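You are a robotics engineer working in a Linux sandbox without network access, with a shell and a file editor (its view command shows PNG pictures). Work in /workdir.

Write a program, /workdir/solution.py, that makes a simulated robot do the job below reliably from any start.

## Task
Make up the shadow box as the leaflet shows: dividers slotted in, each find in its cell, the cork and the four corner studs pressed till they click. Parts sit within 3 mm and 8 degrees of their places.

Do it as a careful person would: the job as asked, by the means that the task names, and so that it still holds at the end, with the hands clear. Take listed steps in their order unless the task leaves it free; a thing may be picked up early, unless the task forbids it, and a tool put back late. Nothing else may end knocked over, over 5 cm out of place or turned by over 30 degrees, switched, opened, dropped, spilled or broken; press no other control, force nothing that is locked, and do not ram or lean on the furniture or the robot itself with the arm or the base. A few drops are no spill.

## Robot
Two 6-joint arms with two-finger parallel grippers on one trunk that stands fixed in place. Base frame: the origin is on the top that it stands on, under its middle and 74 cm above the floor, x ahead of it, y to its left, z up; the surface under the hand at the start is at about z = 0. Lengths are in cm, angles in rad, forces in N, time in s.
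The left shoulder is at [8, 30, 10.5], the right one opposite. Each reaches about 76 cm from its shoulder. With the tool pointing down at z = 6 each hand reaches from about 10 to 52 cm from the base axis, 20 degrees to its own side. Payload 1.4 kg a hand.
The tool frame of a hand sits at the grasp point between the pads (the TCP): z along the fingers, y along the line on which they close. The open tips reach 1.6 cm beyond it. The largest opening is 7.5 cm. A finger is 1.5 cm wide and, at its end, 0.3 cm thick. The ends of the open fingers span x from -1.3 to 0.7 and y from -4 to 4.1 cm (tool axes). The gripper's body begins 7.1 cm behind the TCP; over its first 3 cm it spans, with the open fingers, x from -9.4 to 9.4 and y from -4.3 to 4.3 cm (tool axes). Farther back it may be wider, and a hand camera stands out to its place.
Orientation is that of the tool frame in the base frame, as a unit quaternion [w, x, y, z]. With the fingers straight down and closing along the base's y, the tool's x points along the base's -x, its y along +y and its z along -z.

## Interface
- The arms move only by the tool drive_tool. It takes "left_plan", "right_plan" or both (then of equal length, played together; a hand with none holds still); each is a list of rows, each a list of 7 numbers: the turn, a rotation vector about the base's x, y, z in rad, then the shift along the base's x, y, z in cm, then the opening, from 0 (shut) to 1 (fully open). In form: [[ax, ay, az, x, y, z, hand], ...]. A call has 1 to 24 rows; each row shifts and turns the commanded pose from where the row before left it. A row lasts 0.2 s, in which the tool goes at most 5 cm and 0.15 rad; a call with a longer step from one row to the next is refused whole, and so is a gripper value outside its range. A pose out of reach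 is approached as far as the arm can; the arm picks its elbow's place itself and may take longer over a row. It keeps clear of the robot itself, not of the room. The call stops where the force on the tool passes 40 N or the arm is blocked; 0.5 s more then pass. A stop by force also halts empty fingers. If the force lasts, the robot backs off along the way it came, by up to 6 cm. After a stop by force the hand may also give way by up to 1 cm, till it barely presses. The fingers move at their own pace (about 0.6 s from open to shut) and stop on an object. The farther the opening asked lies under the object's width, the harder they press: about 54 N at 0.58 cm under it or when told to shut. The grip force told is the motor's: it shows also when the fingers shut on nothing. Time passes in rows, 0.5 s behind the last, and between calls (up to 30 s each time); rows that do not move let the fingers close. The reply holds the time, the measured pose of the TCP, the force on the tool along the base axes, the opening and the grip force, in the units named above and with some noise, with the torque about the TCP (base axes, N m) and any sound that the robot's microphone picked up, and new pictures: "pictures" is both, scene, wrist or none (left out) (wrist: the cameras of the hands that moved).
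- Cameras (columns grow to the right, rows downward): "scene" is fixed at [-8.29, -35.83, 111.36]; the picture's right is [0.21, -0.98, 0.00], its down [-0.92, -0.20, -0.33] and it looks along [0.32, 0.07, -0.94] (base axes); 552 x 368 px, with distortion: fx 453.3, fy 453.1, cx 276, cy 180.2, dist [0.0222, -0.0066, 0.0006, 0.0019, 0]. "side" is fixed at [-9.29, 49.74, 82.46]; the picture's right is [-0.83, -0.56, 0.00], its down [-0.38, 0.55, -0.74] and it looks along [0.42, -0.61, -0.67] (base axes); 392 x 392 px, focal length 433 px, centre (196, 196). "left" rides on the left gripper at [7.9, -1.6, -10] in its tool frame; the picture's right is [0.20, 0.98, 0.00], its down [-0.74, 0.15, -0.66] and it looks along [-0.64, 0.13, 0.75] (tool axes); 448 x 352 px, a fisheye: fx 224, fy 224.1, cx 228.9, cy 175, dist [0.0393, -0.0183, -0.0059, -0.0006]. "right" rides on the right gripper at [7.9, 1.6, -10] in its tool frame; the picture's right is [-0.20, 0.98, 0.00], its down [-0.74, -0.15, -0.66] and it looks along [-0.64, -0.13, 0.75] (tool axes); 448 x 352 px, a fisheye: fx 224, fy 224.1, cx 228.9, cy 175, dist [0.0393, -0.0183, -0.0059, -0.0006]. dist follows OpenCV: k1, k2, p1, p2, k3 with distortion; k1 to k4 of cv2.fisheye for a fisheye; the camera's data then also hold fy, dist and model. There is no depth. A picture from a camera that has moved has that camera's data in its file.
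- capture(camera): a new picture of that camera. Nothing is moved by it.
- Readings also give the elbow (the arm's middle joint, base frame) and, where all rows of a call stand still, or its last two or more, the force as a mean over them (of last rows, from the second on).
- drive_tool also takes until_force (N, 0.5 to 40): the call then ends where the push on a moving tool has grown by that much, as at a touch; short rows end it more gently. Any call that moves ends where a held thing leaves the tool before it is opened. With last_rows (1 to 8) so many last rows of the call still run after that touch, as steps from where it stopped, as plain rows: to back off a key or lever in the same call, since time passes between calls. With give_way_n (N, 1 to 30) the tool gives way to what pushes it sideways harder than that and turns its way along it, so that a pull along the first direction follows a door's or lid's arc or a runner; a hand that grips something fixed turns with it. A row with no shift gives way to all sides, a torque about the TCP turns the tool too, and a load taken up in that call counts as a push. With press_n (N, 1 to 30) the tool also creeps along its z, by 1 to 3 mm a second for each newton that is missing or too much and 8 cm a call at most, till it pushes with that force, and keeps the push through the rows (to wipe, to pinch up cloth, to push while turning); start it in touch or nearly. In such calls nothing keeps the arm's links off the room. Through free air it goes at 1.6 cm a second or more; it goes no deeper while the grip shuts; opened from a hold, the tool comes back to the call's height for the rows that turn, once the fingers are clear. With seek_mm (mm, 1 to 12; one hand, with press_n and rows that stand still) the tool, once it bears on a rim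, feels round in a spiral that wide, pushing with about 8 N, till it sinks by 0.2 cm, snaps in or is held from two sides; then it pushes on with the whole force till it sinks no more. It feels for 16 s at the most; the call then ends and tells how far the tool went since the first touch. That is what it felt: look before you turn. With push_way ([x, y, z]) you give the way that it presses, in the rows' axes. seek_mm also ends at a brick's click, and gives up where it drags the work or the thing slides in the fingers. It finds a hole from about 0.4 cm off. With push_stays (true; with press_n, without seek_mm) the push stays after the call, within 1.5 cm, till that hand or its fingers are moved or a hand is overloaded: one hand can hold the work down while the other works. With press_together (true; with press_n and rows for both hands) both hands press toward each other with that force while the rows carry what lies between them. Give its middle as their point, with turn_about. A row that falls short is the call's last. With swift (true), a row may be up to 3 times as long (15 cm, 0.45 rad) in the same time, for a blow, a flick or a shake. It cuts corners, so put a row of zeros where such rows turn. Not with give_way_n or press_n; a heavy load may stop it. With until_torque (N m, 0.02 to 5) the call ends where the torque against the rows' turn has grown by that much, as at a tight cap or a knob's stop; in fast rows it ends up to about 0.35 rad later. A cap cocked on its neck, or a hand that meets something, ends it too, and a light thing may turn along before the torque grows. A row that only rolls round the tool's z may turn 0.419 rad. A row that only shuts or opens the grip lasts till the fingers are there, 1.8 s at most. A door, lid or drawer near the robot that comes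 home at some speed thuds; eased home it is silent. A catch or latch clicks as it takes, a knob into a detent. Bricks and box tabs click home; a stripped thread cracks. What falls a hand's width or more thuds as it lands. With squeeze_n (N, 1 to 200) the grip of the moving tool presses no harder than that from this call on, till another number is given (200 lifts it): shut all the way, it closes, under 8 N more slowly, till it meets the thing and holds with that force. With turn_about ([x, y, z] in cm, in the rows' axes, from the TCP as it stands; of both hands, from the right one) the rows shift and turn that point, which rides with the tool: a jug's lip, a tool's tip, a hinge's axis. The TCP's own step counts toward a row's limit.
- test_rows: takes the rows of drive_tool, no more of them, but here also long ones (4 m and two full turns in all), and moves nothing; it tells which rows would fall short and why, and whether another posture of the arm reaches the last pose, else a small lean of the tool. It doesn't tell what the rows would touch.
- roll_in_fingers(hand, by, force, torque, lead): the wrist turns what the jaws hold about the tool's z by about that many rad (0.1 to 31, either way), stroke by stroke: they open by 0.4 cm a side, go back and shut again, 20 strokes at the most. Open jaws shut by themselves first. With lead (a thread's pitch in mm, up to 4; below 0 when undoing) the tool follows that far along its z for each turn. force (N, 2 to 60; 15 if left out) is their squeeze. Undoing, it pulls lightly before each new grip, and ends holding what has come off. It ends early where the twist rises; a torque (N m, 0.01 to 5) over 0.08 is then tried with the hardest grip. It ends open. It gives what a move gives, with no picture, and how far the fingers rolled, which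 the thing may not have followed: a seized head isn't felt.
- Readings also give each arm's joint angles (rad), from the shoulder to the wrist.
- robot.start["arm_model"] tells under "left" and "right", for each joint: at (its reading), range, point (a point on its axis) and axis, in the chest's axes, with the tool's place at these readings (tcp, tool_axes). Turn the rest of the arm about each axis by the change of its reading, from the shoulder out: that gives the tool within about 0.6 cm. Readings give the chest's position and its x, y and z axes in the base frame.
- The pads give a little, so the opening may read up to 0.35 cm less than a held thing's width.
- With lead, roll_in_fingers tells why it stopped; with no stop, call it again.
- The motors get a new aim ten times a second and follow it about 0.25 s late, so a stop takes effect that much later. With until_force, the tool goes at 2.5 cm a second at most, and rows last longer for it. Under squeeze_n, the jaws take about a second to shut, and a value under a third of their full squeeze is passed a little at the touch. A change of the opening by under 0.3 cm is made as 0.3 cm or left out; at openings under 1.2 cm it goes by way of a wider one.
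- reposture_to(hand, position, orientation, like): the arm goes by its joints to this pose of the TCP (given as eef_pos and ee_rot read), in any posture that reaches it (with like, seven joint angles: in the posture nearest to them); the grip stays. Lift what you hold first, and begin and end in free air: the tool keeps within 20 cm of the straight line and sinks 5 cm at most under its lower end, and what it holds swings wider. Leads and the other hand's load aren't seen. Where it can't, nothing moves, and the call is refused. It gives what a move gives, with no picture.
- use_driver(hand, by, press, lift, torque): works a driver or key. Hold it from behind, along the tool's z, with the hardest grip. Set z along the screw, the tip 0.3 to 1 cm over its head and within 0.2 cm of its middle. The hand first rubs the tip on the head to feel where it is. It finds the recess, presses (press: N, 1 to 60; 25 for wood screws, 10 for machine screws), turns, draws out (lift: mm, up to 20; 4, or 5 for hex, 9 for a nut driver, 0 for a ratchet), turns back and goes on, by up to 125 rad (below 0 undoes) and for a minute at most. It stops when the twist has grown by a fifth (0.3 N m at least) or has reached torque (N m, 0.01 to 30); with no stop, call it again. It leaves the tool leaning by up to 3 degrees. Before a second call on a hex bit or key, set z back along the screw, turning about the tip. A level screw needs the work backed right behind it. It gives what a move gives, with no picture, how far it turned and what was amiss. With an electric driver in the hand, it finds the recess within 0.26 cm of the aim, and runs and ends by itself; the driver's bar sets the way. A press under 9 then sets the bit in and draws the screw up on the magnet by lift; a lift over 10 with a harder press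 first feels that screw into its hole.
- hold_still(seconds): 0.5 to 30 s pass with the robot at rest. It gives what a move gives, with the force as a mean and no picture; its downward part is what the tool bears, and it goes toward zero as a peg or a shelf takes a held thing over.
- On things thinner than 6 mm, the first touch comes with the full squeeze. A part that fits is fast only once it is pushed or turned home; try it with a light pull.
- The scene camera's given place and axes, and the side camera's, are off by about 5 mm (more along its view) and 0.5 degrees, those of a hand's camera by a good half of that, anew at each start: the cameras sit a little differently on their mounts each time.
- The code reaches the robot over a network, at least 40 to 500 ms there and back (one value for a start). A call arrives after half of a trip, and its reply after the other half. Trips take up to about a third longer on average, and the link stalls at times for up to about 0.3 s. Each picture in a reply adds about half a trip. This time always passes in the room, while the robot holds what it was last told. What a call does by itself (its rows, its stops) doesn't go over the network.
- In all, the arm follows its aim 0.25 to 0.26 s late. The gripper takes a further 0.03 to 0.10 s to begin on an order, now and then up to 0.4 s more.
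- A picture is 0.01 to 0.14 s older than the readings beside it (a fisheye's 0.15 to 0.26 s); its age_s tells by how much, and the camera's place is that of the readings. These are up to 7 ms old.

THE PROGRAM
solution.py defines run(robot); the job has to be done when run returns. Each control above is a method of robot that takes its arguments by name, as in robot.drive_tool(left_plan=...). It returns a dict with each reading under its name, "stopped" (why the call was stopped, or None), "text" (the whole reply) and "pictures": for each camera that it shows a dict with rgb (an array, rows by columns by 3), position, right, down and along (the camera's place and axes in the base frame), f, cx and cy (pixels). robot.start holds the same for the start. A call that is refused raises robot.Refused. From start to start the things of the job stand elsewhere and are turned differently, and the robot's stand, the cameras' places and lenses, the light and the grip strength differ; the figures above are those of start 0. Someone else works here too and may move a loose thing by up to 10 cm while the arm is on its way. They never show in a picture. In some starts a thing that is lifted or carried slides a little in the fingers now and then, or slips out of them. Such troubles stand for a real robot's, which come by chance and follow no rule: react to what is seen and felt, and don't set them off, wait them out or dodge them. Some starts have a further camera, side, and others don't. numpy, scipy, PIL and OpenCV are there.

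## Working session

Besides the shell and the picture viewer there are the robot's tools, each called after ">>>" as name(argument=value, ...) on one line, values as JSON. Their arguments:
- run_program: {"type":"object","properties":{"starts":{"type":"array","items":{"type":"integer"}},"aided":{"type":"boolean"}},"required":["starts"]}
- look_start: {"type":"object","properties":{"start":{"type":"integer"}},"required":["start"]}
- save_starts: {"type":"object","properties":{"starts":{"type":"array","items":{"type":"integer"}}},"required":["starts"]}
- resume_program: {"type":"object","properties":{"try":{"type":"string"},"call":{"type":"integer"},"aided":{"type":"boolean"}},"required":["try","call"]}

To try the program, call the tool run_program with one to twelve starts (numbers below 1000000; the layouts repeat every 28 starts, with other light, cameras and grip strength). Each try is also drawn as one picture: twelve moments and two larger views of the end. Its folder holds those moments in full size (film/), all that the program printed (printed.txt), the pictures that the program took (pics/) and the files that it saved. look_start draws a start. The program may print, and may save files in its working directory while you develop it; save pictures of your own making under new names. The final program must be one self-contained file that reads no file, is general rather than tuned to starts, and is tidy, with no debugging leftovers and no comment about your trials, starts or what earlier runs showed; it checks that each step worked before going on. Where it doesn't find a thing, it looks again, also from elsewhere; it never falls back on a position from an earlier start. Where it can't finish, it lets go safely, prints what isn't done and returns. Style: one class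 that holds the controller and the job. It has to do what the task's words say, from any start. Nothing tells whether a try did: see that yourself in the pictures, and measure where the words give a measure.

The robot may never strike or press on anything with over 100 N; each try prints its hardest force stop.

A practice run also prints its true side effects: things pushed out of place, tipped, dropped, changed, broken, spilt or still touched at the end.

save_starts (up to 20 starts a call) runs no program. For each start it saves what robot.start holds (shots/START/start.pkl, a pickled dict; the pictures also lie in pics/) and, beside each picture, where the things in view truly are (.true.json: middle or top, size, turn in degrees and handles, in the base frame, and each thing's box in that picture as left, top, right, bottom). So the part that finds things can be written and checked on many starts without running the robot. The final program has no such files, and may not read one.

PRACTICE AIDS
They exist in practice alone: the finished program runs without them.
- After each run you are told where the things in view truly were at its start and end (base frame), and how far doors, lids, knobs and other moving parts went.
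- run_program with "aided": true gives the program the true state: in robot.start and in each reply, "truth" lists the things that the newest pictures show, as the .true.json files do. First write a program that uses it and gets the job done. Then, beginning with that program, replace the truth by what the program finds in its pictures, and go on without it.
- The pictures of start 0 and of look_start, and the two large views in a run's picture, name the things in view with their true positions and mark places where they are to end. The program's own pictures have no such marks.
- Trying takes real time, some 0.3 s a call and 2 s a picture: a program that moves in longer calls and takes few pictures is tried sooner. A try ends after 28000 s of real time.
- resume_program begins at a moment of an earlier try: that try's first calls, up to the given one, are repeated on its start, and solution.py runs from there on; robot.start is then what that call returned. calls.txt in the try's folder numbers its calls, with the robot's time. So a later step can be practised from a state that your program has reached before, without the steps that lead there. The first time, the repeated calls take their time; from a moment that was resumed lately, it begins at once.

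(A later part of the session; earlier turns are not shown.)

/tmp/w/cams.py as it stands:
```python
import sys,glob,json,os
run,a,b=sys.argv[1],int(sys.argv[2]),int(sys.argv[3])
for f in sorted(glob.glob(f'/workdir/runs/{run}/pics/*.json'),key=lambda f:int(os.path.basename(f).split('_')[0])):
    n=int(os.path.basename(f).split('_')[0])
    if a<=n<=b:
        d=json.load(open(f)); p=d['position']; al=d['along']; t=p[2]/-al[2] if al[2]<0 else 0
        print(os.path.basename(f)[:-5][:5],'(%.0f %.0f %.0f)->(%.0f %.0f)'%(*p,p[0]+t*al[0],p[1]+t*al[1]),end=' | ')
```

```bash
cd /workdir; cat src/e_things.py | head -150; cat src/f_search.py
```

```text
# ------------------------------------------------------------------------------------------ the things

FLOOR, RIM = 0.66, 3.14
BOX_LENGTH, BOX_WIDTH, INNER_LENGTH, INNER_WIDTH = 12.9, 7.2, 11.8, 6.1  # all from the middle
CORNER_PINS = [(i * 12.35, j * 6.65) for i, j in ((-1, -1), (-1, 1), (1, 1), (1, -1))]


def cell(column, row):
    """The middle of a cell; columns count from the leaflet's left, row 1 is the far one and -1 the near one."""
    return (column - 1.5) * 6, row * 3.15


def box_model():
    cones, blocks, lines = [], [], []

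    def post(place, radius, bottom, top, rounded=False):
        cones.append((*place, radius, radius, bottom, top - rounded * radius * 0.6))
        lines.extend([circle(*place, radius, bottom, 0.4), circle(*place, radius * (0.7 if rounded else 1), top, 0.4)])

    def block(place, a, b, bottom, top):
        blocks.append((*place, a, b, bottom, top))
        lines.append(block_edges(*blocks[-1]))

    for place in (cell(0, 1), cell(3, -1)):
        post(place, 0.28, FLOOR, 2.52, rounded=True)
    for place in (cell(0, -1), cell(3, 1)):
        post(place, 0.79, FLOOR, 2.13)
        post(place, 0.285, 2.13, 4.1, rounded=True)
    post(cell(2, 1), 1.43, FLOOR, 1.29)
    lines.append(circle(*cell(2, 1), 1.06, 1.29, 0.4))
    post(cell(2, -1), 1.05, FLOOR, 1.56)
    post(cell(2, -1), 0.52, 1.56, 2.96, rounded=True)
    block(cell(1, 1), 0.79, 1.49, FLOOR, 2.31)
    block(cell(1, 1), 0.27, 0.77, 2.31, 2.78)
    block(cell(1, -1), 1.48, 2.59, FLOOR, 2.46)
    lines.append(rectangle(*cell(1, -1), 1.14, 2.26, 2.46))
    cones += [(*place, 0.17, 0.17, RIM, 3.7) for place in CORNER_PINS]
    lines.append(rectangle(0, 0, BOX_LENGTH, BOX_WIDTH, RIM))
    for side in (-1, 1):
        blocks += [(side * 12.35, 0, 0.55, BOX_WIDTH, 0, RIM), (0, side * 6.65, BOX_LENGTH, 0.55, 0, RIM)]
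        for x in (-9, -3, 3, 9):
            lines += [rectangle(x * 1.004, side * 3.19, 2.68, 2.87, FLOOR, 0.75),
                      line((x - 2.5, side * INNER_WIDTH, RIM), (x + 2.5, side * INNER_WIDTH, RIM), 0.6)]
        for other in (-1, 1):
            x, y = side * INNER_LENGTH, side * INNER_WIDTH
            lines += [line((x, other * 0.5, RIM), (x, other * 5.8, RIM), 0.6),
                      line((x, other * 0.23, 1), (x, other * 0.23, RIM), 0.7)]
            lines += [line((slot + other * 0.23, y, 1), (slot + other * 0.23, y, RIM), 0.7) for slot in (-6, 0, 6)]
    return model(cones, blocks, lines)


def open_fingers_model():
    """The outline of the fully open fingers as a hand's camera sees them, in the tool's axes."""
    lines = []
    for side in (-1, 1):
        outer, knee, shoulder, back, middle, root, tip, tip_end = (
            (x, side * (FULL_OPENING / 2 + y), z) for x, y, z in
            ((0.63, 0.298, 1.3), (0.66, 0.731, -1.25), (0.678, 2.192, -4.8), (-0.504, -0.018, 1.5),
             (-3.264, 0.097, -1.6), (-5.355, 0.249, -4), (0.522, 0, 1.6), (0.522, 0.12, 1.6)))
        lines += [line(outer, knee, 0.3), line(knee, shoulder), line(back, middle), line(middle, root, 0.7),
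                  line(tip, tip_end, 0.04)]
    return model(lines=lines)


def fingers_model(opening):
    """The fingers and the front of the gripper's body as blocks, in the tool's axes."""
    levels, backs, thicknesses = np.array(FINGER_SECTIONS)[::-1].T
    blocks = [(-4.3, 0, 5.1, 4.3, -11, -6.5)]
    for z in np.arange(TIP, -6.5, -0.45):
        back, thickness = np.interp(z - 0.3, levels, backs), np.interp(z - 0.3, levels, thicknesses)
        blocks += [((0.66 + back) / 2, side * (opening + thickness) / 2, (0.66 - back) / 2, thickness / 2, z - 0.45, z)
                   for side in (-1, 1)]
    return model(blocks=blocks)


def rack_model():
    clips = [(i * 4, y + j * 0.53, 0.78, 0.27, PLATE, 1.2) for i in (-1, 1) for j in (-1, 1) for y in (-6.75, -2.25, 2.25, 6.75)]
    return model(blocks=[(0, 0, RACK_WIDTH, RACK_LENGTH, 0, PLATE), *clips])


def divider_model(half_length, notches, from_top):
    """A strip that stands on its edge along x, notched to half its height."""
    open_side, whole_side, middle = (2.55, 0.03, 1.27) if from_top else (0.03, 2.55, 1.3)
    ends = [-half_length, *[x + side * 0.26 for x in notches for side in (-1, 1)], half_length]
    corners, blocks = [], [(0, 0, half_length, 0.205, *sorted((whole_side, middle)))]
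    for a, b in zip(ends[::2], ends[1::2]):
        corners += [(a, middle), (a, open_side), (b, open_side), (b, middle)]
        blocks.append(((a + b) / 2, 0, (b - a) / 2, 0.205, 0.03, 2.55))
    corners[0], corners[-1] = (-half_length, whole_side), (half_length, whole_side)
    lines = []
    for (x, z), (next_x, next_z) in zip(corners, corners[1:] + corners[:1]):
        lines += [line((x, y, z), (next_x, y, next_z), 0.7 if z == next_z else 0.25) for y in (-0.205, 0.205)]
        lines.append(line((x, -0.16, z), (x, 0.16, z), 0.05))
    return model(blocks=blocks, lines=lines)


def disc_model(radius):
    return turned_model([(radius, radius, 0.03, 0.77)], [(radius, 0.03), (radius, 0.77), (0.36, 0.77)])


def cog_model(teeth, radius, half_tooth):
    tooth = [(radius - 0.23, -half_tooth), (radius, -half_tooth), (radius, half_tooth), (radius - 0.23, half_tooth)]
    corners = [corner for k in range(teeth) for corner in tooth @ flat_pose(0, 0, -2 * np.pi * (k + 0.7) / teeth)[:2, :2]]
    return model([(0, 0, radius - 0.05, radius - 0.05, 0, 0.78)], lines=[outline(corners, 0.78, 1), circle(0, 0, 0.36, 0.78, 0.22)])


def domino_model():
    pips = [circle(i * 0.55, j * 1.1 + i * 0.55, 0.165, 0.86) for i in (-1, 0, 1) for j in (-1, 1)]
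    block = (0, 0, 1.085, 2.18, 0.03, 0.86)
    return model(blocks=[block], lines=[block_edges(*block, 0.3), *pips])


def mask_model():
    """The mask with its hair toward y: the strokes of its outline, ears, face, brows, eyes, nose, hair and mouth."""
    strokes = [[(0, 2.22), (0.34, 2.01), (0.69, 1.68), (0.95, 1.16), (1.1, 0.51), (1.08, -0.49), (1.03, -0.97),
                (0.82, -1.44), (0.52, -1.87), (0, -2.21)],
               [(1.27, 0.08), (1.45, -0.19), (1.47, -0.52), (1.28, -0.92), (1.1, -0.98)],
               [(0.54, 1.5), (0.71, 0.91), (0.79, 0.36), (0.78, -0.89), (0.6, -1.39), (0.43, -1.77)],
               [(0, -0.06), (0.35, 0.33), (0.72, 0.33)], [(0.17, -0.2), (0.52, -0.13), (0.7, 0)],
               [(0.13, -0.3), (0.13, -0.87), (0.24, -1.13), (0, -1.25)], [(0, 0.55), (0.37, 0.9), (0.6, 0.89)],
               [(0, 1.52), (0.55, 1.62)], [(0, -1.52), (0.3, -1.57), (0, -1.77)]]
    lines = [outline(np.multiply(stroke, (side, 1)), 0.88, 0.22, closed=False) for stroke in strokes for side in (-1, 1)]
    return model([(0, y, 0.8, 0.8, 0, 0.87) for y in (-1.45, 1.45)],
                 [(0, 0, 1.12, 1.4, 0, 0.87), (0, -0.42, 1.5, 0.45, 0, 0.87)], lines, drawn=True)


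PLATE, RACK_LENGTH, RACK_WIDTH = 0.5, 8.5, 5.5
FEET = model([(0, 0, 5, 5, 0, 4)], [(6, y, 3.6, 10.1, 0, 0.2) for y in (-30, 30)])  # of the mast and the arms
BOX, RACK, OPEN_FINGERS = box_model(), rack_model(), open_fingers_model()
SPOOL = turned_model([(1.17, 1.17, 0, 0.33), (1.14, 1.14, 0.33, 2.47), (1.17, 1.17, 2.47, 2.8)],
                     [(1.17, 0), (1.17, 2.47), (1.17, 2.8), (0.355, 2.8)])
BOTTLE = turned_model([(0.98, 0.98, 0, 2.05), (0.776, 0.776, 2.05, 2.75), (0.837, 0.837, 2.75, 3.03)],
                      [(0.98, 0), (0.776, 2.31), (0.837, 3.03), (0.574, 3.04)])
CORK = turned_model([(0.38, 0.6, 0, 0.4), (0.7, 0.78, 0.4, 1.4)], [(0.38, 0), (0.7, 0.4), (0.78, 1.4)])
THIMBLE = turned_model([(0.96, 0.6, 0, 2.14)], [(0.96, 0), (0.605, 2.14)])
STUD = turned_model([(0.62, 0.62, 0, 0.56)], [(0.62, 0)], dome=(0.62, 0.56, 0.42))


def kind_of(name, solid, colours, goals, entry, band, holds, period=0.0, pressed=False, play=0.1, bright=False):
    """A kind of part.

    Its colour, as (warmth, greenness), lies between a pale and a strong one; a bright part is lighter than the table.
    Its goals are its bottom's poses in the box. It meets what takes it at the height entry, where it may be off by play.
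    The fingers take it by the band between two heights, at one of its holds (width, x, y, the tool's yaw).
    Its period is the least turn that leaves it as it was; a round part has none.
    Racked parts are the dividers. Only sight tells whether a part is in a shallow seat.
    """
    width = holds[0][0]
    height = sum(solid.dome[1:]) if solid.dome else solid.lines[:, 2].max()
    steps = np.arange(-90, 91) * 0.15
# ------------------------------------------------------------------------------------ finding things

WARMTH, GREEN, LIGHT = range(3)
GRID = np.stack(np.meshgrid(np.arange(-25.0, 86), np.arange(-90.0, 91), indexing="ij"), -1)


def colours(image):
    """Warmth, greenness and lightness of each pixel; warmth and lightness are counted from the table's."""
    red, green, blue = cv2.split(np.log(cv2.GaussianBlur(image, (0, 0), 0.7) + 4))
    tones = np.dstack([red - blue, green - (red + blue) / 2, (red + green + blue) / 3])
    table = (abs(tones[..., GREEN] - 0.14) < 0.04) & (tones[..., LIGHT] > 3.9) & (abs(tones[..., WARMTH] - 0.2) < 0.45)
    return tones - (np.median(tones[table], 0) if table.sum() > 500 else (0.15, 0, 4.9)) * np.array([1, 0, 1], np.float32)


def table_likeness(tones):
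    """From -1 on other things to 1 on the green table."""
    return np.clip(np.minimum((tones[..., GREEN] - 0.085) / 0.025, (0.3 - abs(tones[..., WARMTH])) / 0.08), -1, 1)


def top_view(views, measure, z, grid=GRID, steepest=0.25):
    """A measure of the pixels' colours, laid on the level plane at height z and averaged over the views."""
    total, weights = np.zeros(grid.shape[:2]), np.zeros(grid.shape[:2])
    for view in views:
        points = np.dstack([grid, np.full(grid.shape[:2], z)])
        local = apply(inverse(view.camera), points)
        pixels = project(view.lens, local)
        slope = (view.camera[2, 3] - z) / norm(local, axis=2)
        weight = (sample(view.clear, pixels) > 200) * (slope > steepest) * slope ** 2
        total += weight * measure(sample(view.tones, pixels))
        weights += weight
    return total / (weights + 0.03)


def best_matches(layers, yaws, allowed=True, grid=GRID, count=1):
    """The flat poses at which a pattern scores highest, the best first.

    A layer is (top view, points, weight); its score is the weight times the view's mean under the points.
    """
    spacing = grid[1, 0, 0] - grid[0, 0, 0]
    half = int(max(norm(points, axis=1).max() for _, points, _ in layers) / spacing) + 1
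    best, best_yaw = np.full(grid.shape[:2], -9, np.float32), np.zeros(grid.shape[:2])
    for yaw in yaws:
        score = 0
        for picture, points, weight in layers:
            kernel = np.zeros((2 * half + 1,) * 2, np.float32)
            cells = np.round(points @ flat_pose(0, 0, yaw)[:2, :2].T / spacing).astype(int) + half
            np.add.at(kernel, tuple(cells.T), weight / len(points))
            score = score + cv2.filter2D(picture.astype(np.float32), -1, kernel, borderType=cv2.BORDER_CONSTANT)
        better = allowed & (score > best)
        best[better], best_yaw[better] = score[better], yaw
    peaks = np.argwhere((best >= cv2.dilate(best, np.ones((9, 9), np.uint8))) & (best > -9))
    return [flat_pose(*grid[i, j], best_yaw[i, j]) for i, j in peaks[np.argsort(-best[tuple(peaks.T)])[:count]]]


def ring(a, b, margins):
    return np.vstack([rectangle(0, 0, a + margin, b + margin, 0, 1)[:, :2] for margin in margins])


def find_leaflet(views):
    """The leaflet's foot: a leaning sheet that hides the table, with table in front of it and beside it."""
    across = np.arange(-LEAFLET_WIDTH + 0.7, LEAFLET_WIDTH, 1.4)
    beside = np.array([side * (LEAFLET_WIDTH + gap) for side in (-1, 1) for gap in (0.7, 1.7, 2.7)])
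    front = np.array([(x, y) for x in (-0.7, -1.7, -2.7) for y in across])
    layers = [(top_view(views, table_likeness, 0), front, 2.0)]
    for z in (0.8, 2.5, 6, 11, 17):
        picture, x = top_view(views, table_likeness, z, steepest=0.1), z * np.tan(LEAFLET_LEAN)
        inside = np.r_[across, across[:2], across[-2:]]
        layers += [(picture, np.c_[0 * inside + x, inside], -1.0), (picture, np.c_[0 * beside + x, beside], 0.4)]
    return best_matches(layers, np.arange(-75, 76, 3) * DEG, norm(GRID, axis=2) > 20)[0]


def find_box(views, allowed=True):
    """The box up to a half turn: a dark rim round light cells, with table all round it."""
    cells = np.array([np.add(cell(column, row), (i, j)) for column in range(4) for row in (-1, 1)
                      for i in (-1.5, 0, 1.5) for j in (-1.5, 0, 1.5)])
    light = top_view(views, lambda tones: np.clip(tones[..., LIGHT] + 0.25, -0.4, 0.4), 2)
    low, high = (top_view(views, table_likeness, z) for z in (0, RIM))
    around, rim = ring(BOX_LENGTH, BOX_WIDTH, (0.6, 1.6)), ring(BOX_LENGTH, BOX_WIDTH, (-0.6,))
    layers = [(low, around, 1.0), (high, around, 1.0), (low, rim, -1.0), (high, rim, -1.0), (high, cells, -0.5),
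              (light, cells, 2.0), (light, rim, -2.0)]
    return best_matches(layers, np.arange(0, 180, 4) * DEG, allowed)[0]


def find_rack(views, allowed):
    """The dividers' rack: a dark brown plate with table all round it."""
    plate = np.array([(x, y) for x in np.arange(-5, 5.1) for y in np.arange(-8, 8.1)])
    table = top_view(views, table_likeness, PLATE)
    brown = top_view(views, lambda tones: np.clip(tones[..., WARMTH] * 5, 0, 1), PLATE)
    layers = [(table, plate, -1.0), (brown, plate, 1.0), (table, ring(RACK_WIDTH, RACK_LENGTH, (0.7, 1.7)), 2.0)]
    return best_matches(layers, np.arange(0, 180, 3) * DEG, allowed)[0]


def colour_likeness(kind, tones):
    """From 0 to 1: how like the kind's colour these are, which glare pales and shade strengthens."""
    scale = (0.12, 0.04) + 0.07 * abs(kind.colours.mean(0))
    pale, strong = kind.colours / scale
    seen, way = tones[..., :LIGHT] / scale - pale, strong - pale
    miss = seen - np.clip(seen @ way / (way @ way), 0, 1)[..., None] * way
    return np.exp(-0.5 * (miss ** 2).sum(-1))


def tones_at(view, points):
    """The colours of those points, given in the camera's axes, that the picture shows."""
    pixels = project(view.lens, points)[None]
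    return sample(view.tones, pixels)[0, sample(view.clear, pixels)[0] > 200]


def looks_like(kind, view, T):
    """From 0 to 1: whether the top of a part at pose T in the camera's axes shows, and in the kind's colour."""
    tones = tones_at(view, apply(T, kind.face))
    if not len(tones):
        return 0.0
    return min(1.0, 1.6 * colour_likeness(kind, np.median(tones, 0)) ** 0.5) * min(1.0, 2.5 * len(tones) / len(kind.face))


def stands_out(kind, view, T):
    """From 0 to 1: whether the picture is yellower within the outline of a cork or stud at pose T than round it."""
    rim = cv2.convexHull(project(view.lens, apply(T, edges_of(kind.solid, inverse(T)[:3, 3])[:, :3])).astype(np.float32))[:, 0]
    middle = (rim.min(0) + rim.max(0)) / 2
    tones = sample(view.tones, middle + (rim - middle) * np.array([0.55, 0.8, 1.2, 1.45])[:, None, None])
    yellow = np.clip((tones[..., GREEN] + tones[..., WARMTH] / 2 - 0.3) / 0.17, 0, 1)
    return np.clip((yellow[:2].mean() - yellow[2:].mean() - 0.3) / 0.45, 0, 1)


def stands_on_table(kind, view, T, others):
    """From 0 to 1: whether the table shows round a part at pose T in the camera's axes."""
    points = apply(T, np.c_[kind.around, np.zeros(len(kind.around))])
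    for solid, where in [(kind.solid, T), *others]:
        back = inverse(where)
        points = points[~hides(solid, back[:3, 3], apply(back, points), 0.2)]
    tones, top = (tones_at(view, some) if len(some) else some for some in (points, apply(T, kind.face)))
    if not (len(tones) and len(top)):
        return 0.8
    lighter = np.clip((np.median(top[:, LIGHT]) - np.median(tones[:, LIGHT]) + 0.3) / 0.4, 0.3, 1) if kind.bright else 1
    return lighter * min(1.0, 0.3 + 1.2 * np.mean(tones[:, GREEN] > 0.085) * np.mean(abs(tones[:, WARMTH]) < 0.35))


def find_candidates(kind, views, grid, allowed, count):
    """Poses on the table or the rack where something of the kind's colour and outline seems to stand."""
    z = PLATE * kind.racked
    picture = top_view(views, lambda tones: colour_likeness(kind, tones), z + kind.height * 0.7, grid, 0.45)
    layers = [(picture, kind.face[:, :2], 1.0), (picture, kind.around, -0.8)]
    if not kind.racked:
        layers.append((top_view(views, table_likeness, 0, grid, 0.45), kind.around * (1 + 0.6 / kind.radius), 0.2))
    found = best_matches(layers, np.arange(0, np.pi, 0.45 / kind.radius if kind.radius > 2 else np.pi), allowed, grid, count)
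    return [raised(where, z) for where in found]


def table_edge(views):
    """The convex outline of the table as far as it was seen, as rows of (normal, distance)."""
    seen = (top_view(views, table_likeness, 0, steepest=0.4) > 0.3).astype(np.uint8)
    seen = cv2.morphologyEx(seen, cv2.MORPH_OPEN, np.ones((5, 5), np.uint8))
    feet = [SHOULDER[hand][:2] + (x, y) for hand in HANDS for x in (-24, 10) for y in (-8, 8)]
    corners = cv2.convexHull(np.vstack([GRID[seen > 0], feet]).astype(np.float32))[:, 0]
    sides = np.roll(corners, -1, 0) - corners
    normals = sides[:, ::-1] * (1, -1) / norm(sides, axis=1, keepdims=True)
    return np.c_[normals, (normals * corners).sum(1)]


def clear_pixels(lens, camera, spheres, gripper=None):
    """Where a picture isn't taken up by the robot. The gripper is its pose in the camera's axes and its opening."""
    rays = pixel_rays(lens)
    centres = apply(inverse(camera), spheres[:, :3])
    distances = norm(centres, axis=1)
    limits = np.sqrt(np.maximum(distances ** 2 - spheres[:, 3] ** 2, 1))
    coarse = (rays[::2, ::2] @ centres.T.astype(np.float32) < limits).all(2).astype(np.uint8) * 255
    clear = cv2.resize(coarse, rays.shape[1::-1], interpolation=cv2.INTER_NEAREST)
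    if gripper:
        where, opening = gripper
        clear[rays[..., 2] < 0.51] = 0
        pieces = [finger[i:i + 2].reshape(-1, 3) for finger in finger_points(opening, FINGER_SECTIONS)
                  for i in range(len(finger) - 1)]
        pieces += [[(x, y + dy, z) for x in (0.8, -9) for dy in (0, 2) for z in (-6, -11)] for y in range(-5, 5, 2)]
        for piece in pieces:
            cv2.fillConvexPoly(clear, cv2.convexHull(project(lens, apply(where, piece)).round().astype(np.int32)), 0)
    return cv2.erode(clear, np.ones((5, 5), np.uint8), borderValue=0)


def estimate(mean, covariance, clues, start):
    """The state and its covariance that best explain the clues, each a (residual function, information)."""
    state, prior = start, np.linalg.inv(covariance)
    for _ in range(3):
        normal, pull = prior.copy(), prior @ (mean - state)
        for residual, information in clues:
            miss, J = linearised(residual, state)
            weighted = J.T @ information / (1 + miss @ information @ miss / (16 * len(miss)))
            normal += weighted @ J
            pull -= weighted @ miss
        state = state + np.linalg.solve(normal, pull)
    return state, np.linalg.inv(normal)


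def surprise(clue, state):
    """How badly a state explains a clue: the squared miss in its standard deviations."""
    residual, information = clue
    return residual(state) @ information @ residual(state)


def linearised(function, state):
    value = function(state)
    return value, np.array([function(state + step) - value for step in np.eye(len(state)) * 5e-4]).T / 5e-4
```

```bash
cd /workdir; cat tools/sol_full.py; cat tools/replay.py; sed -n 1,200p tools/devjob.py | cut -c1-190; sed -n 150,230p src/e_things.py; python /tmp/w/cams.py 040_start264 0 100
```

```text
import sys; sys.path.insert(0,'/workdir/tools')
from devjob import *
import resource,traceback
def run(robot):
    job=Dev(Rec(robot)); job.patience=12; job.limit=2200; job.log(SOURCE)
    for stage in (job.make_up,job.wind_up):
        try: stage()
        except Abort: print('aborted'); job.patience=999
        except Exception as e: job.log('EXC',traceback.format_exc()); print('EXC',repr(e)[:100])
    m=[p.kind.name for p in job.parts if p.seat is None]; print('missing',len(m),m[:1],'unseen',[p.kind.name for p in job.parts if p.seat is not None and not p.confirmed],'loose',[p.kind.name for p in job.parts if p.seat is not None and not p.home])
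    u=resource.getrusage(resource.RUSAGE_SELF); job.log('cpu',u.ru_utime,'mem',u.ru_maxrss)
# helpers to look at recorded runs with the job's state from the snapshots
from dev import *
import glob,re
def snaps(run): return sorted((int(re.search(r'snap_(\d+)',f).group(1)),f) for f in glob.glob(f'/workdir/runs/{run}/snap_*'))
_C={}
def calls_of(run):
    if run not in _C: _C.clear(); _C[run]=calls(f'/workdir/runs/{run}/calls.pkl')
    return _C[run]
def job_at(run,n,after=False):
    C=calls_of(run); S=snaps(run); f=([f for m,f in S if m>=n] or [S[-1][1]])[0] if after else [f for m,f in S if m<n][-1]
    job=ShadowBoxJob(Record(start=C[0][2])); d=pickle.load(open(f,'rb')); job.__dict__.update(d)
    for p in job.parts:
        k=[k for k in KINDS if k.name==p.kind.name][0]
        if p.seat is not None: p.seat=min(k.goals,key=lambda g:norm(g[:2,3]-p.seat[:2,3]))
        p.kind=k
    if job.held and isinstance(job.held.part,int): job.held.part=job.parts[job.held.part]
    return job
def view_at(job,run,n):
    C=calls_of(run); m=n
    while 'time' not in C[m][2]: m-=1
    job.reply=C[m][2]
    while not C[n][2].get('pictures'): n-=1
    name,p=list(C[n][2]['pictures'].items())[0]; return job.view_of(name,p)
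def log_of(run):
    out=[]; kind=hand=None
    for l in open(f'/workdir/runs/{run}/log.txt'):
        m=re.match(r'#(\d+) t\d+ +(.*)',l)
        if not m: continue
        p=re.match(r'PLAN (.*) (left|right) lean',m.group(2))
        if p: kind=[k for k in KINDS if k.name==p.group(1)][0]; hand=p.group(2)
        out.append((int(m.group(1)),m.group(2),kind,hand))
    return out
def fits_of(run): return calls(f'/workdir/runs/{run}/fits.pkl')
# logging subclass for practice runs
from dev import *
def f(a,n=2): return '['+' '.join(f'%.{n}f'%x for x in np.ravel(a))+']'
class Dev(ShadowBoxJob):
    target=None
    def log(s,*a):
        with open('log.txt','a') as o: print(f"#{s.robot.n} t{s.reply['time']:.0f}",*a,file=o)
    def snap(s,name):
        d={k:v for k,v in s.__dict__.items() if k not in('robot','views','reply','lastbox','stances')}
        d['parts']=[Record(**{**vars(p),'kind':Record(name=p.kind.name)}) for p in s.parts]
        if s.held: d['held']=Record(**{**vars(s.held),'part':[i for i,p in enumerate(s.parts) if p is s.held.part][0]})
        pickle.dump(d,open(f'snap_{s.robot.n}_{name}.pkl','wb'))
    def drive(s,hand,*a,**k):
        ok=super().drive(hand,*a,**k)
        extra=[l for l in s.reply['text'].split('\n') if not l.startswith(('left_','right_','chest','time','left joints','right joints','stops so far'))]
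        if not ok or extra: s.log('drive',ok,s.reply['stopped'],extra)
        return ok
    def ms(s,hand):
        if not(s.held and s.target is not None and s.seen is not None): return ''
        T=s.tool(hand); P=T@s.held.pose; G=s.seen@s.target; d=flat_pose(0,0,-yaw_of(T))[:3,:3]@(P[:3,3]-G[:3,3])
        return 'miss '+f(d)+' %.0f'%(offset(G,P)[5]*1e3)
    def settle(s,hand,T,tol,*a,**k):
        n=s.robot.n; ok=super().settle(hand,T,tol,*a,**k); h=s.tool(hand)
        s.log(' settle',ok,'n',s.robot.n-n,'err',f(h[:3,3]-T[:3,3]),s.ms(hand)); return ok
    def glide(s,hand,T,push=0,**k):
        ok=super().glide(hand,T,push,**k); s.log(' glide',sys._getframe(1).f_code.co_name,push or '','err',f(s.tool(hand)[:3,3]-T[:3,3]),'F',f(s.reply[hand+'_force'],0),s.ms(hand)); return o
    def calibrate(s,close):
        ok=super().calibrate(close); s.log('calibrate',ok,len(close),f(s.state[BOX_STATE])); return ok
    def take_stock(s,views):
        super().take_stock(views); s.log('STOCK missing',[p.kind.name for p in s.parts if s.place_of(p) is None]); s.snap('stock')
    def plan_for(s,parts):
        p=super().plan_for(parts); s.snap('plan')
        s.log('PLAN',*( (p.part.kind.name,p.hand,'lean %.0f'%(np.arcsin(norm(p.grip[:2,2]))/DEG),'hold %.1f'%apply(inverse(p.pick.spin)@p.grip,(0,0,1.2))[0] if p.part.kind.racked else '','co
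    def measure(s,part,view,where,*a,**k):
        r=super().measure(part,view,where,*a,**k)
        if sys._getframe(1).f_code.co_name in('sight','pick_up'): s.log(' measure',part.kind.name,'%.2f'%r.rating,f(offset(where,r.place)[[0,1,2,5]]))
        return r
    def feel_table(s,hand,T):
        h=super().feel_table(hand,T); s.log(' table',h and round(h,2)); return h
    def close_on(s,plan,where):
        ok=super().close_on(plan,where); s.log(' close',ok,s.reply[plan.hand+'_opening'],s.reply[plan.hand+'_finger_force'],f(offset(inverse(plan.grip),s.held.pose)[:3]) if ok else ''); s.sn
    def match_held(s,*a):
        r=super().match_held(*a); s.merits.append(r.merit); return r
    def fit_held(s,view):
        s.merits=[]; b=s.held.pose; ok=super().fit_held(view); s.log(' held merit',' '.join('%.2f'%m for m in s.merits),f(s.held.pose[:3,3]-b[:3,3]),f(offset(b,s.held.pose)[3:]*1e3,0),'SLID'
        s.pic(view,'held',[(s.held.part.kind.solid,inverse(s.mount(view.hand))@s.held.pose,())]); return ok
    def bear_on(s,e):
        super().bear_on(e); s.log(' BLOCKED excess %.2f'%e,s.ms(s.held.hand))
    def fit_box(s,view,others=(),**k):
        r=super().fit_box(view,others,**k)
        if sys._getframe(1).f_code.co_name=='fitted':
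            o=offset(s.box(),s.camera(view.hand,view.q)@r.pose); s.log(' box share %.2f n %d'%(r.share,r.count),f(o[:3]),f(o[3:]*1e3,0)); s.lastbox=(s.filled_box(),r.pose,others)
        return r
    def sight_box(s,view):
        s.seen=super().sight_box(view); return s.seen
    def pic(s,view,name,items):
        with open('fits.pkl','ab') as o: pickle.dump((s.robot.n,name,view.hand,view.gripper,items+[getattr(s,'lastbox',None)]),o)
    def check_seat(s,part,view,box):
        kind, expected = part.kind, inverse(view.camera) @ box @ part.seat
        c=fit(view, kind.solid, expected, [0.2, 0.2, 0.05, 0.03, 0.03, 0.1 if kind.period else 1e-4], (4, 3, 2, 1.5), others=s.others_in(view, part)); m=offset(expected,c.pose)
        ok=super().check_seat(part,view,box)
        s.log('SEATED' if ok else 'UNSEEN',part.kind.name,'rating %.2f share %.2f n %d'%(c.share*(.5+.5*looks_like(kind,view,c.pose)),c.share,c.count),f(m[:3]),f(m[3:]*1e3,0))
        s.pic(view,'seated',[(part.kind.solid,c.pose,())])
        return ok
    def inspect(s,parts,hand):
        if len(parts)>1: s.log('FINAL'); s.snap('final')
        super().inspect(parts,hand)
        for p in parts:
            if not p.confirmed: s.log('MISPLACED',p.kind.name,p.pose is not None and f(p.pose[:3,3]))
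    def wiggle(s,r):
        super().wiggle(r); s.log(' WIGGLE',sys._getframe(1).f_code.co_name,s.ms(s.held.hand))
    def insert(s):
        s.target=s.held.seat; ok=super().insert(); s.log('insert',ok,s.ms(s.held.hand)); s.target=None; return ok
    def pick_up(s,plan):
        ok=super().pick_up(plan); s.log('pick',ok); return ok
for _n in 'lose look_again look_everywhere set_down square_up find_box_again deliver fasten anchor regrip shove mistrust'.split():
    def _w(s,*a,_n=_n,**k):
        if _n not in('deliver','fasten'): s.log(_n.upper())
        r=getattr(ShadowBoxJob,_n)(s,*a,**k)
        if _n!='deliver' or not r: s.log(' ',_n,'->',r,s.clicked if _n=='fasten' else '')
        return r
    setattr(Dev,_n,_w)
class Abort(Exception): pass
_old=Dev.log
def _log(s,*a):
    _old(s,*a)
    if a and a[0] in ('LOSE','LOOK_EVERYWHERE','SET_DOWN','LOOK_AGAIN','FIND_BOX_AGAIN','SQUARE_UP'):
        s.troubles=getattr(s,'troubles',0)+1
        if s.troubles>getattr(s,'patience',99): raise Abort()
    if a and str(a[0]).startswith('PLAN') and s.reply['time']>getattr(s,'limit',1e9): raise Abort()
Dev.log=_log
    steps = np.arange(-90, 91) * 0.15
    plane = np.stack(np.meshgrid(steps, steps[70:111], [0]), -1).reshape(-1, 3)
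    tall = (0, 0, 0, 0, -9, 9)
    gap = distance_to(model(solid.cones + tall, solid.blocks + tall), plane)
    spins = [flat_pose(0, 0, turn) for turn in np.arange(0, 2 * np.pi - 0.01, period or 15 * DEG)]
    return Record(name=name, solid=solid, colours=np.array(colours), goals=goals, entry=entry, band=band, holds=holds, period=period,
                  spins=spins, pressed=pressed, play=play, bright=bright, racked=width < 1, shallow=entry - goals[0][2, 3] < 0.3,
                  height=height, radius=norm(plane[gap < 0.1], axis=1).max(), face=plane[gap < -min(0.3, 0.35 * width)] + (0, 0, height),
                  around=plane[(gap > 0.35) & (gap < 0.8), :2])


def in_cell(column, row, z):
    return [flat_pose(*cell(column, row), 0, z)]


def across(width, teeth=np.inf):
    """The one hold of a round part; on a cog it puts two teeth against each finger."""
    return [(width, 0, 0, 2 * np.pi * 0.2 / teeth + np.pi / 2)]


WOOD = (0.4, 0.07), (0.6, 0.09)
KINDS = [  # in the leaflet's order
    kind_of("long divider", divider_model(12.13, (-6, 0, 6), True), WOOD, [flat_pose(0, 0, 0, FLOOR)], RIM, (1.3, 2.55),
            [(0.4, -4.2, 0, 0), (0.4, 1.6, 0, 0)], np.pi, play=0.05),
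    kind_of("short divider", divider_model(6.41, (0,), False), WOOD, [flat_pose(x, 0, np.pi / 2, FLOOR) for x in (-6, 0, 6)],
            RIM, (1.3, 2.55), [(0.4, -2.2, 0, 0), (0.4, 1.6, 0, 0)], np.pi, play=0.05),
    kind_of("bottle", BOTTLE, ((-0.35, -0.07), (-1.3, -0.11)), in_cell(2, 1, FLOOR), 1.29, (1.0, 2.0), across(2.0), play=0.05),
    kind_of("teal spool", SPOOL, ((-0.7, 0.34), (-1.05, 0.51)), in_cell(3, -1, FLOOR), 2.52, (1.5, 2.8), across(2.35)),
    kind_of("red spool", SPOOL, ((0.8, -0.37), (1.25, -0.54)), in_cell(0, 1, FLOOR), 2.52, (1.5, 2.8), across(2.35)),
    kind_of("cork", CORK, ((0.62, 0.12), (0.8, 0.12)), in_cell(2, 1, FLOOR + 2.6), FLOOR + 3.1, (0.7, 1.4), across(1.6), pressed=True),
    kind_of("large bead", disc_model(1.46), ((0.5, -0.02), (1.5, 0.11)), in_cell(0, -1, 2.13), 4.1, (0.1, 0.8), across(3.0)),
    kind_of("large cog", cog_model(14, 1.66, 0.18), ((0.5, 0.14), (1.0, 0.29)), in_cell(3, 1, 2.13), 4.1, (0.1, 0.8),
            across(3.35, 14), 2 * np.pi / 14),
    kind_of("small bead", disc_model(1.0), ((0.0, 0.28), (0.12, 0.55)), in_cell(0, -1, 2.93), 4.1, (0.15, 0.8), across(2.1)),
    kind_of("small cog", cog_model(10, 1.12, 0.16), ((-0.08, 0.01), (0.0, 0.02)), in_cell(3, 1, 2.93), 4.1, (0.15, 0.8),
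            across(2.25, 10), 2 * np.pi / 10, bright=True),
    kind_of("thimble", THIMBLE, ((-0.08, 0.02), (0.06, 0.04)), in_cell(2, -1, 1.56), 2.96, (0.3, 1.1), across(1.75)),
    kind_of("domino", domino_model(), ((-0.07, 0.02), (0.18, 0.04)), in_cell(1, -1, 2.2), 2.42, (0.35, 0.9),
            [(2.2, 0, 0, np.pi / 2), (4.4, 0, 0, 0)], np.pi, bright=True),
    kind_of("mask", mask_model(), ((0.05, 0.01), (0.24, 0.02)), in_cell(1, 1, 2.31), 2.78, (0.1, 0.9),
            [(3.1, 0, -0.37, -np.pi / 2), (3.1, 0, -0.37, np.pi / 2), (4.5, 0, 0, 0), (4.5, 0, 0, np.pi)], 2 * np.pi),
    kind_of("corner stud", STUD, ((0.5, 0.17), (1.35, 0.38)), [flat_pose(*pin, 0, RIM) for pin in CORNER_PINS], 3.7, (0.15, 0.6),
            across(1.25), pressed=True)]
LEANS = np.array([0, 10, -10, 20, -20, 30, -30, 38, -38, 45]) * DEG
CELL_POINTS = np.array([(x, y, 2) for x in np.linspace(-12, 12, 7) for y in (-6, 0, 6)])
PAD = np.array([(x, 0, z) for z in np.arange(TIP, -1.3, -0.05) for x in np.arange(0.63, -3, -0.05)
                if x > np.interp(z, (-1.25, TIP), (-3.0, -0.5))])


def hold_pose(kind, hold, lean, aside=0.0):
    """The tool's pose in a part's axes: the fingers' lowest corner at the foot of its band, the pads' middle aside from the hold."""
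    T = tool_pose((0, 0, 0), 0, lean)
    pad = apply(T, PAD)
    lift = kind.band[0] - pad[:, 2].min()
    touching = pad[pad[:, 2] + lift < min(kind.band[1], kind.band[0] + 0.8)]
    return flat_pose(*hold[1:]) @ shifted(T, (aside - touching[:, 0].mean(), 0, lift))


def grips_of(kind):
    """All ways to grip a part, the handiest first; each has a width, a price and the tool's pose in the part's axes."""
    grips = [Record(width=hold[0], pose=hold_pose(kind, hold, lean, aside),
                    price=4 * lean ** 2 + 4 * abs(aside) + 1.5 * (hold[0] > kind.holds[0][0]))
             for hold in kind.holds for lean in LEANS for aside in ((0,) if kind.racked or lean > 0.55 else (0, 0.55, -0.55))]
    return sorted(grips, key=lambda grip: grip.price)


GRIPS = {kind.name: grips_of(kind) for kind in KINDS}
LEAFLET_WIDTH, LEAFLET_HEIGHT, LEAFLET_LEAN = 21.0, 28.0, 30 * DEG  # half the width; the height along its slope


def leaflet_gap(points):
    """The distance of points from the leaflet and its stand; its foot lies along y and it leans toward x."""
    x, y, z = points.T
    sin, cos = np.sin(LEAFLET_LEAN), np.cos(LEAFLET_LEAN)
    gaps = np.stack([np.maximum(z * sin - x * cos, x - 22), abs(y) - LEAFLET_WIDTH, z - LEAFLET_HEIGHT * cos])
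    return norm(np.maximum(gaps, 0), axis=0) + np.minimum(gaps.max(0), 0)


000_l (32 28 22)->(50 32) | 000_s (27 81 36)->(26 -56) | 000_s (-30 43 75)->(29 -28) | 000_r (32 -28 22)->(50 -32) | 005_l (34 27 27)->(34 16) | 007_l (27 29 27)->(28 18) | 010_l (22 -5 27)->(28 4) | 016_r (7 -51 27)->(18 -51) | 018_r (19 -62 26)->(30 -60) | 021_r (38 -43 27)->(44 -34) | 023_r (27 -2 26)->(19 5) | 028_r (25 -6 26)->(29 -16) | 030_r (36 -54 27)->(25 -58) | 033_r (31 -11 21)->(32 -20) | 036_r (15 -19 19)->(29 -10) | 038_r (25 -16 20)->(27 -4) | 041_r (24 -18 21)->(20 -11) | 047_l (21 -5 21)->(26 2) | 050_l (22 -0 18)->(32 -12) | 052_l (17 1 20)->(13 -10) | 055_l (30 -3 21)->(24 -9) | 061_r (31 -11 21)->(31 -20) | 068_l (21 20 14)->(25 -14) | 074_r (19 -3 19)->(22 14) | 079_l (22 20 14)->(25 -14) | 084_l (21 20 9)->(23 -2) | 092_l (21 14 14)->(24 -17) | 095_l (17 -14 14)->(54 -11) | 098_l (17 -14 12)->(48 -12) | 
```

```bash
cd /workdir; sed 's/job.limit=2200/job.limit=230/' tools/sol_full.py > solution.py; grep -n "def sweep" -A32 src/m_job.py; sed -n 1,146p src/d_vision.py | grep -n "def fit" -A75 | head -130
```

```text
326:    def sweep(self, centre=None):
327-        """Picture all the table that the arms reach, or the part of it round a place. Returns the views."""
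328-        spots = GRID[::3, ::3].reshape(-1, 2)
329-        spots = np.c_[spots, np.zeros(len(spots))]
330-        nearest = np.min([norm(spots[:, :2] - SHOULDER[hand][:2], axis=1) for hand in HANDS], 0)
331-        behind = apply(inverse(self.leaflet), spots)
332-        spots = spots[(nearest > 8) & (nearest < 64) & (spots[:, 0] > -4) & (behind[:, 0] < np.where(abs(behind[:, 1]) < 21, 0, 14))
333-                      & ((self.table[:, 2] - spots[:, :2] @ self.table[:, :2].T).min(1) > 5)]
334-        if centre is not None:
335-            spots = spots[norm(spots[:, :2] - centre[:2, 3], axis=1) < 14]
336-        options = []
337-        for hand in HANDS:
338-            blank = self.blank_view(hand)
339-            options += [(hand, q, self.shows(self.camera(hand, q), blank, spots)) for q in self.viewpoints(hand, (14.5, 13, 11))]
340-        wanted, chosen = np.ones(len(spots)), []
341-        while options and len(chosen) < 14:
342-            best = max(options, key=lambda option: option[2] @ wanted)
343-            if best[2] @ wanted < min(10, len(spots) / 20):
344-                break
345-            chosen.append(best)
346-            wanted *= 1 - 0.9 * best[2]
347-        lower_first = sorted(HANDS, key=lambda hand: self.reading(hand)[2, 3] > PARKED_HEIGHT)
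348-        return [view for hand in lower_first for view in self.tour(hand, [q for side, q, _ in chosen if side == hand])]
349-
350-    def tour(self, hand, stops):
351-        """Pictures from each of these joint angles, the nearest first."""
352-        views, stops = [], list(stops)
353-        if stops:
354-            self.park(OTHER[hand])
355-        while stops:
356-            stops.sort(key=lambda q: norm(q - self.angles(hand)))
357-            views.append(self.look_from(hand, stops.pop(0), FULL_OPENING))
358-        return [view for view in views if view]
90:def fit(view, solid, expected, spread, reaches, start=None, others=()):
91-    """Fit the model's pose in the camera's axes to the picture's edges.
92-
93-    It is expected with the given spread (standard deviations or a covariance of [shift, turn]). Returns the
94-    pose, the information that the picture holds on it, and the share of its edge points that were found.
95-    """
96-    T = expected if start is None else start
97-    prior = np.diag(np.array(spread, float) ** -2) if np.ndim(spread) == 1 else np.linalg.inv(spread)
98-    result = Record(pose=T, information=np.zeros((6, 6)), share=0.0, count=0)
99-    for reach in reaches:
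100-        points, pixels, normals = seen_edges(view, solid, T, others)
101-        if len(points) < 8:
102-            break
103-        misses, weight = match_edges(view, pixels, normals, reach, solid.drawn)
104-        J = edge_jacobian(view.lens, T, points, normals)
105-        scale, step = max(0.35, reach / 4), np.zeros(6)
106-        for turn in range(5):
107-            robust = weight ** 2 / (1 + ((misses - J @ step) / (scale if turn else 3 * scale)) ** 2) / (2 * scale) ** 2
108-            information = J.T @ (J * robust[:, None])
109-            step = np.linalg.solve(information + prior, J.T @ (robust * misses) - prior @ offset(expected, T))
110-        T = nudged(T, step)
111-        found = (abs(misses - J @ step) < 0.7) * np.minimum(1, 2 * weight)
112-        result = Record(pose=T, information=information, share=found.mean(), count=found.sum())
113-    return result
114-
115-
116-def edge_field(view, drawn):
117-    """The direction of edges, or of light strokes, as (cos, sin) of twice its angle; it fades where they are weak."""
118-    smooth = np.log(cv2.GaussianBlur(view.image, (0, 0), 0.8) + 20)
119-    if drawn:
120-        xx, xy, yy = (cv2.Sobel(smooth.mean(2), -1, *order) / -4 for order in ((2, 0), (1, 1), (0, 2)))
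121-        scale = (xx + yy > 0) / (np.hypot(xx - yy, 2 * xy) + 0.08)
122-    else:
123-        dx, dy = cv2.Sobel(smooth, -1, 1, 0) / 8, cv2.Sobel(smooth, -1, 0, 1) / 8
124-        xx, xy, yy = (dx * dx).sum(2), (dx * dy).sum(2), (dy * dy).sum(2)
125-        scale = 1 / (xx + yy + 0.006)
126-    return (np.dstack([xx - yy, 2 * xy]) * (scale * (view.clear > 200))[..., None]).astype(np.float32)
127-
128-
129-def scan(view, solid, T, reach, turns=(0,), spacing=0.3, others=()):
130-    """Poses of the model, shifted in its plane by up to reach and turned, that suit the edges; the best first."""
131-    field = cv2.GaussianBlur(edge_field(view, solid.drawn), (0, 0), 0.25 * spacing * view.lens[0] / norm(T[:3, 3]))
132-    steps = np.arange(-round(reach / spacing), round(reach / spacing) + 1) * spacing
133-    shifts = np.stack(np.meshgrid(steps, steps, [0]), -1).reshape(-1, 3)
134-    found = []
135-    for turn in turns:
136-        points, _, normals = seen_edges(view, solid, T @ flat_pose(0, 0, turn), others)
137-        if len(points) >= 8:
138-            some = np.linspace(0, len(points) - 1, min(250, len(points))).astype(int)
139-            pixels = project(view.lens, apply(T, apply(flat_pose(0, 0, turn), points[some]) + shifts[:, None]))
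140-            x, y = normals[some].T
141-            score = (sample(field, pixels) * np.c_[x * x - y * y, 2 * x * y]).sum(2).mean(1).reshape(len(steps), -1)
142-            peaks = np.flatnonzero(score >= cv2.dilate(score, np.ones((3, 3), np.uint8)))
143-            found += [(score.flat[peak], T @ flat_pose(*shifts[peak, :2], turn)) for peak in peaks]
144-    return [where for _, where in sorted(found, key=lambda pair: -pair[0])]
145-
146-
```

>>> run_program(starts=[264])

```text
start 264: the program ran to its end; ended at 314 s after 151 calls; force stops 0; side effects: none; picture: runs/041_start264/film.png
truly, at the start (base frame, cm): shadow box middle [26.5, -14.8, 2.1], turned -2.0 degrees; red spool middle [20.5, -37.6, 1.4], turned 53.0 degrees; teal spool middle [35.3, -29.4, 1.4], turned -77.0 degrees; tiny bottle middle [32.1, -42.4, 1.6], turned -88.0 degrees; large cog middle [20.4, -48.8, 0.4], turned -17.0 degrees; small cog middle [30.1, -28.2, 0.4], turned -63.0 degrees; large disc bead middle [10.1, -48.0, 0.4], turned 93.0 degrees; small disc bead middle [45.0, -59.0, 0.4], turned 35.0 degrees; domino middle [27.3, -35.3, 0.5], turned -112.0 degrees; resin mask middle [46.7, -45.8, 0.5], turned 132.0 degrees; thimble middle [14.2, -39.8, 1.1], turned -107.0 degrees; long divider middle [21.5, 8.3, 1.8], turned -90.0 degrees; short divider middle [26.0, 8.3, 1.8], turned -90.0 degrees; short divider middle [30.5, 8.3, 1.8], turned -90.0 degrees; short divider middle [35.0, 8.3, 1.8], turned -90.0 degrees; cork middle [39.4, -43.7, 0.7], turned 118.0 degrees
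truly, at the end (base frame, cm): shadow box middle [26.5, -14.8, 2.1], turned -2.0 degrees; red spool middle [20.5, -37.6, 1.4], turned 53.0 degrees; teal spool middle [35.3, -29.4, 1.4], turned -77.0 degrees; tiny bottle middle [32.1, -42.4, 1.6], turned -88.0 degrees; large cog middle [20.4, -48.8, 0.4], turned -17.0 degrees; small cog middle [30.1, -28.2, 0.4], turned -63.0 degrees; large disc bead middle [10.1, -48.0, 0.4], turned 93.0 degrees; small disc bead middle [45.0, -59.0, 0.4], turned 35.0 degrees; domino middle [27.3, -35.3, 0.5], turned -112.0 degrees; resin mask middle [46.7, -45.8, 0.5], turned 132.0 degrees; thimble middle [14.2, -39.8, 1.1], turned -107.0 degrees; long divider middle [26.5, -14.8, 1.9], turned 178.0 degrees; short divider middle [26.0, 8.3, 1.8], turned -90.0 degrees; short divider middle [32.5, -15.1, 1.9], turned -92.0 degrees; short divider middle [35.0, 8.3, 1.8], turned -90.0 degrees; cork middle [39.4, -43.7, 0.7], turned 118.0 degrees
aborted
missing 17 ['short divider'] unseen [] loose []
```

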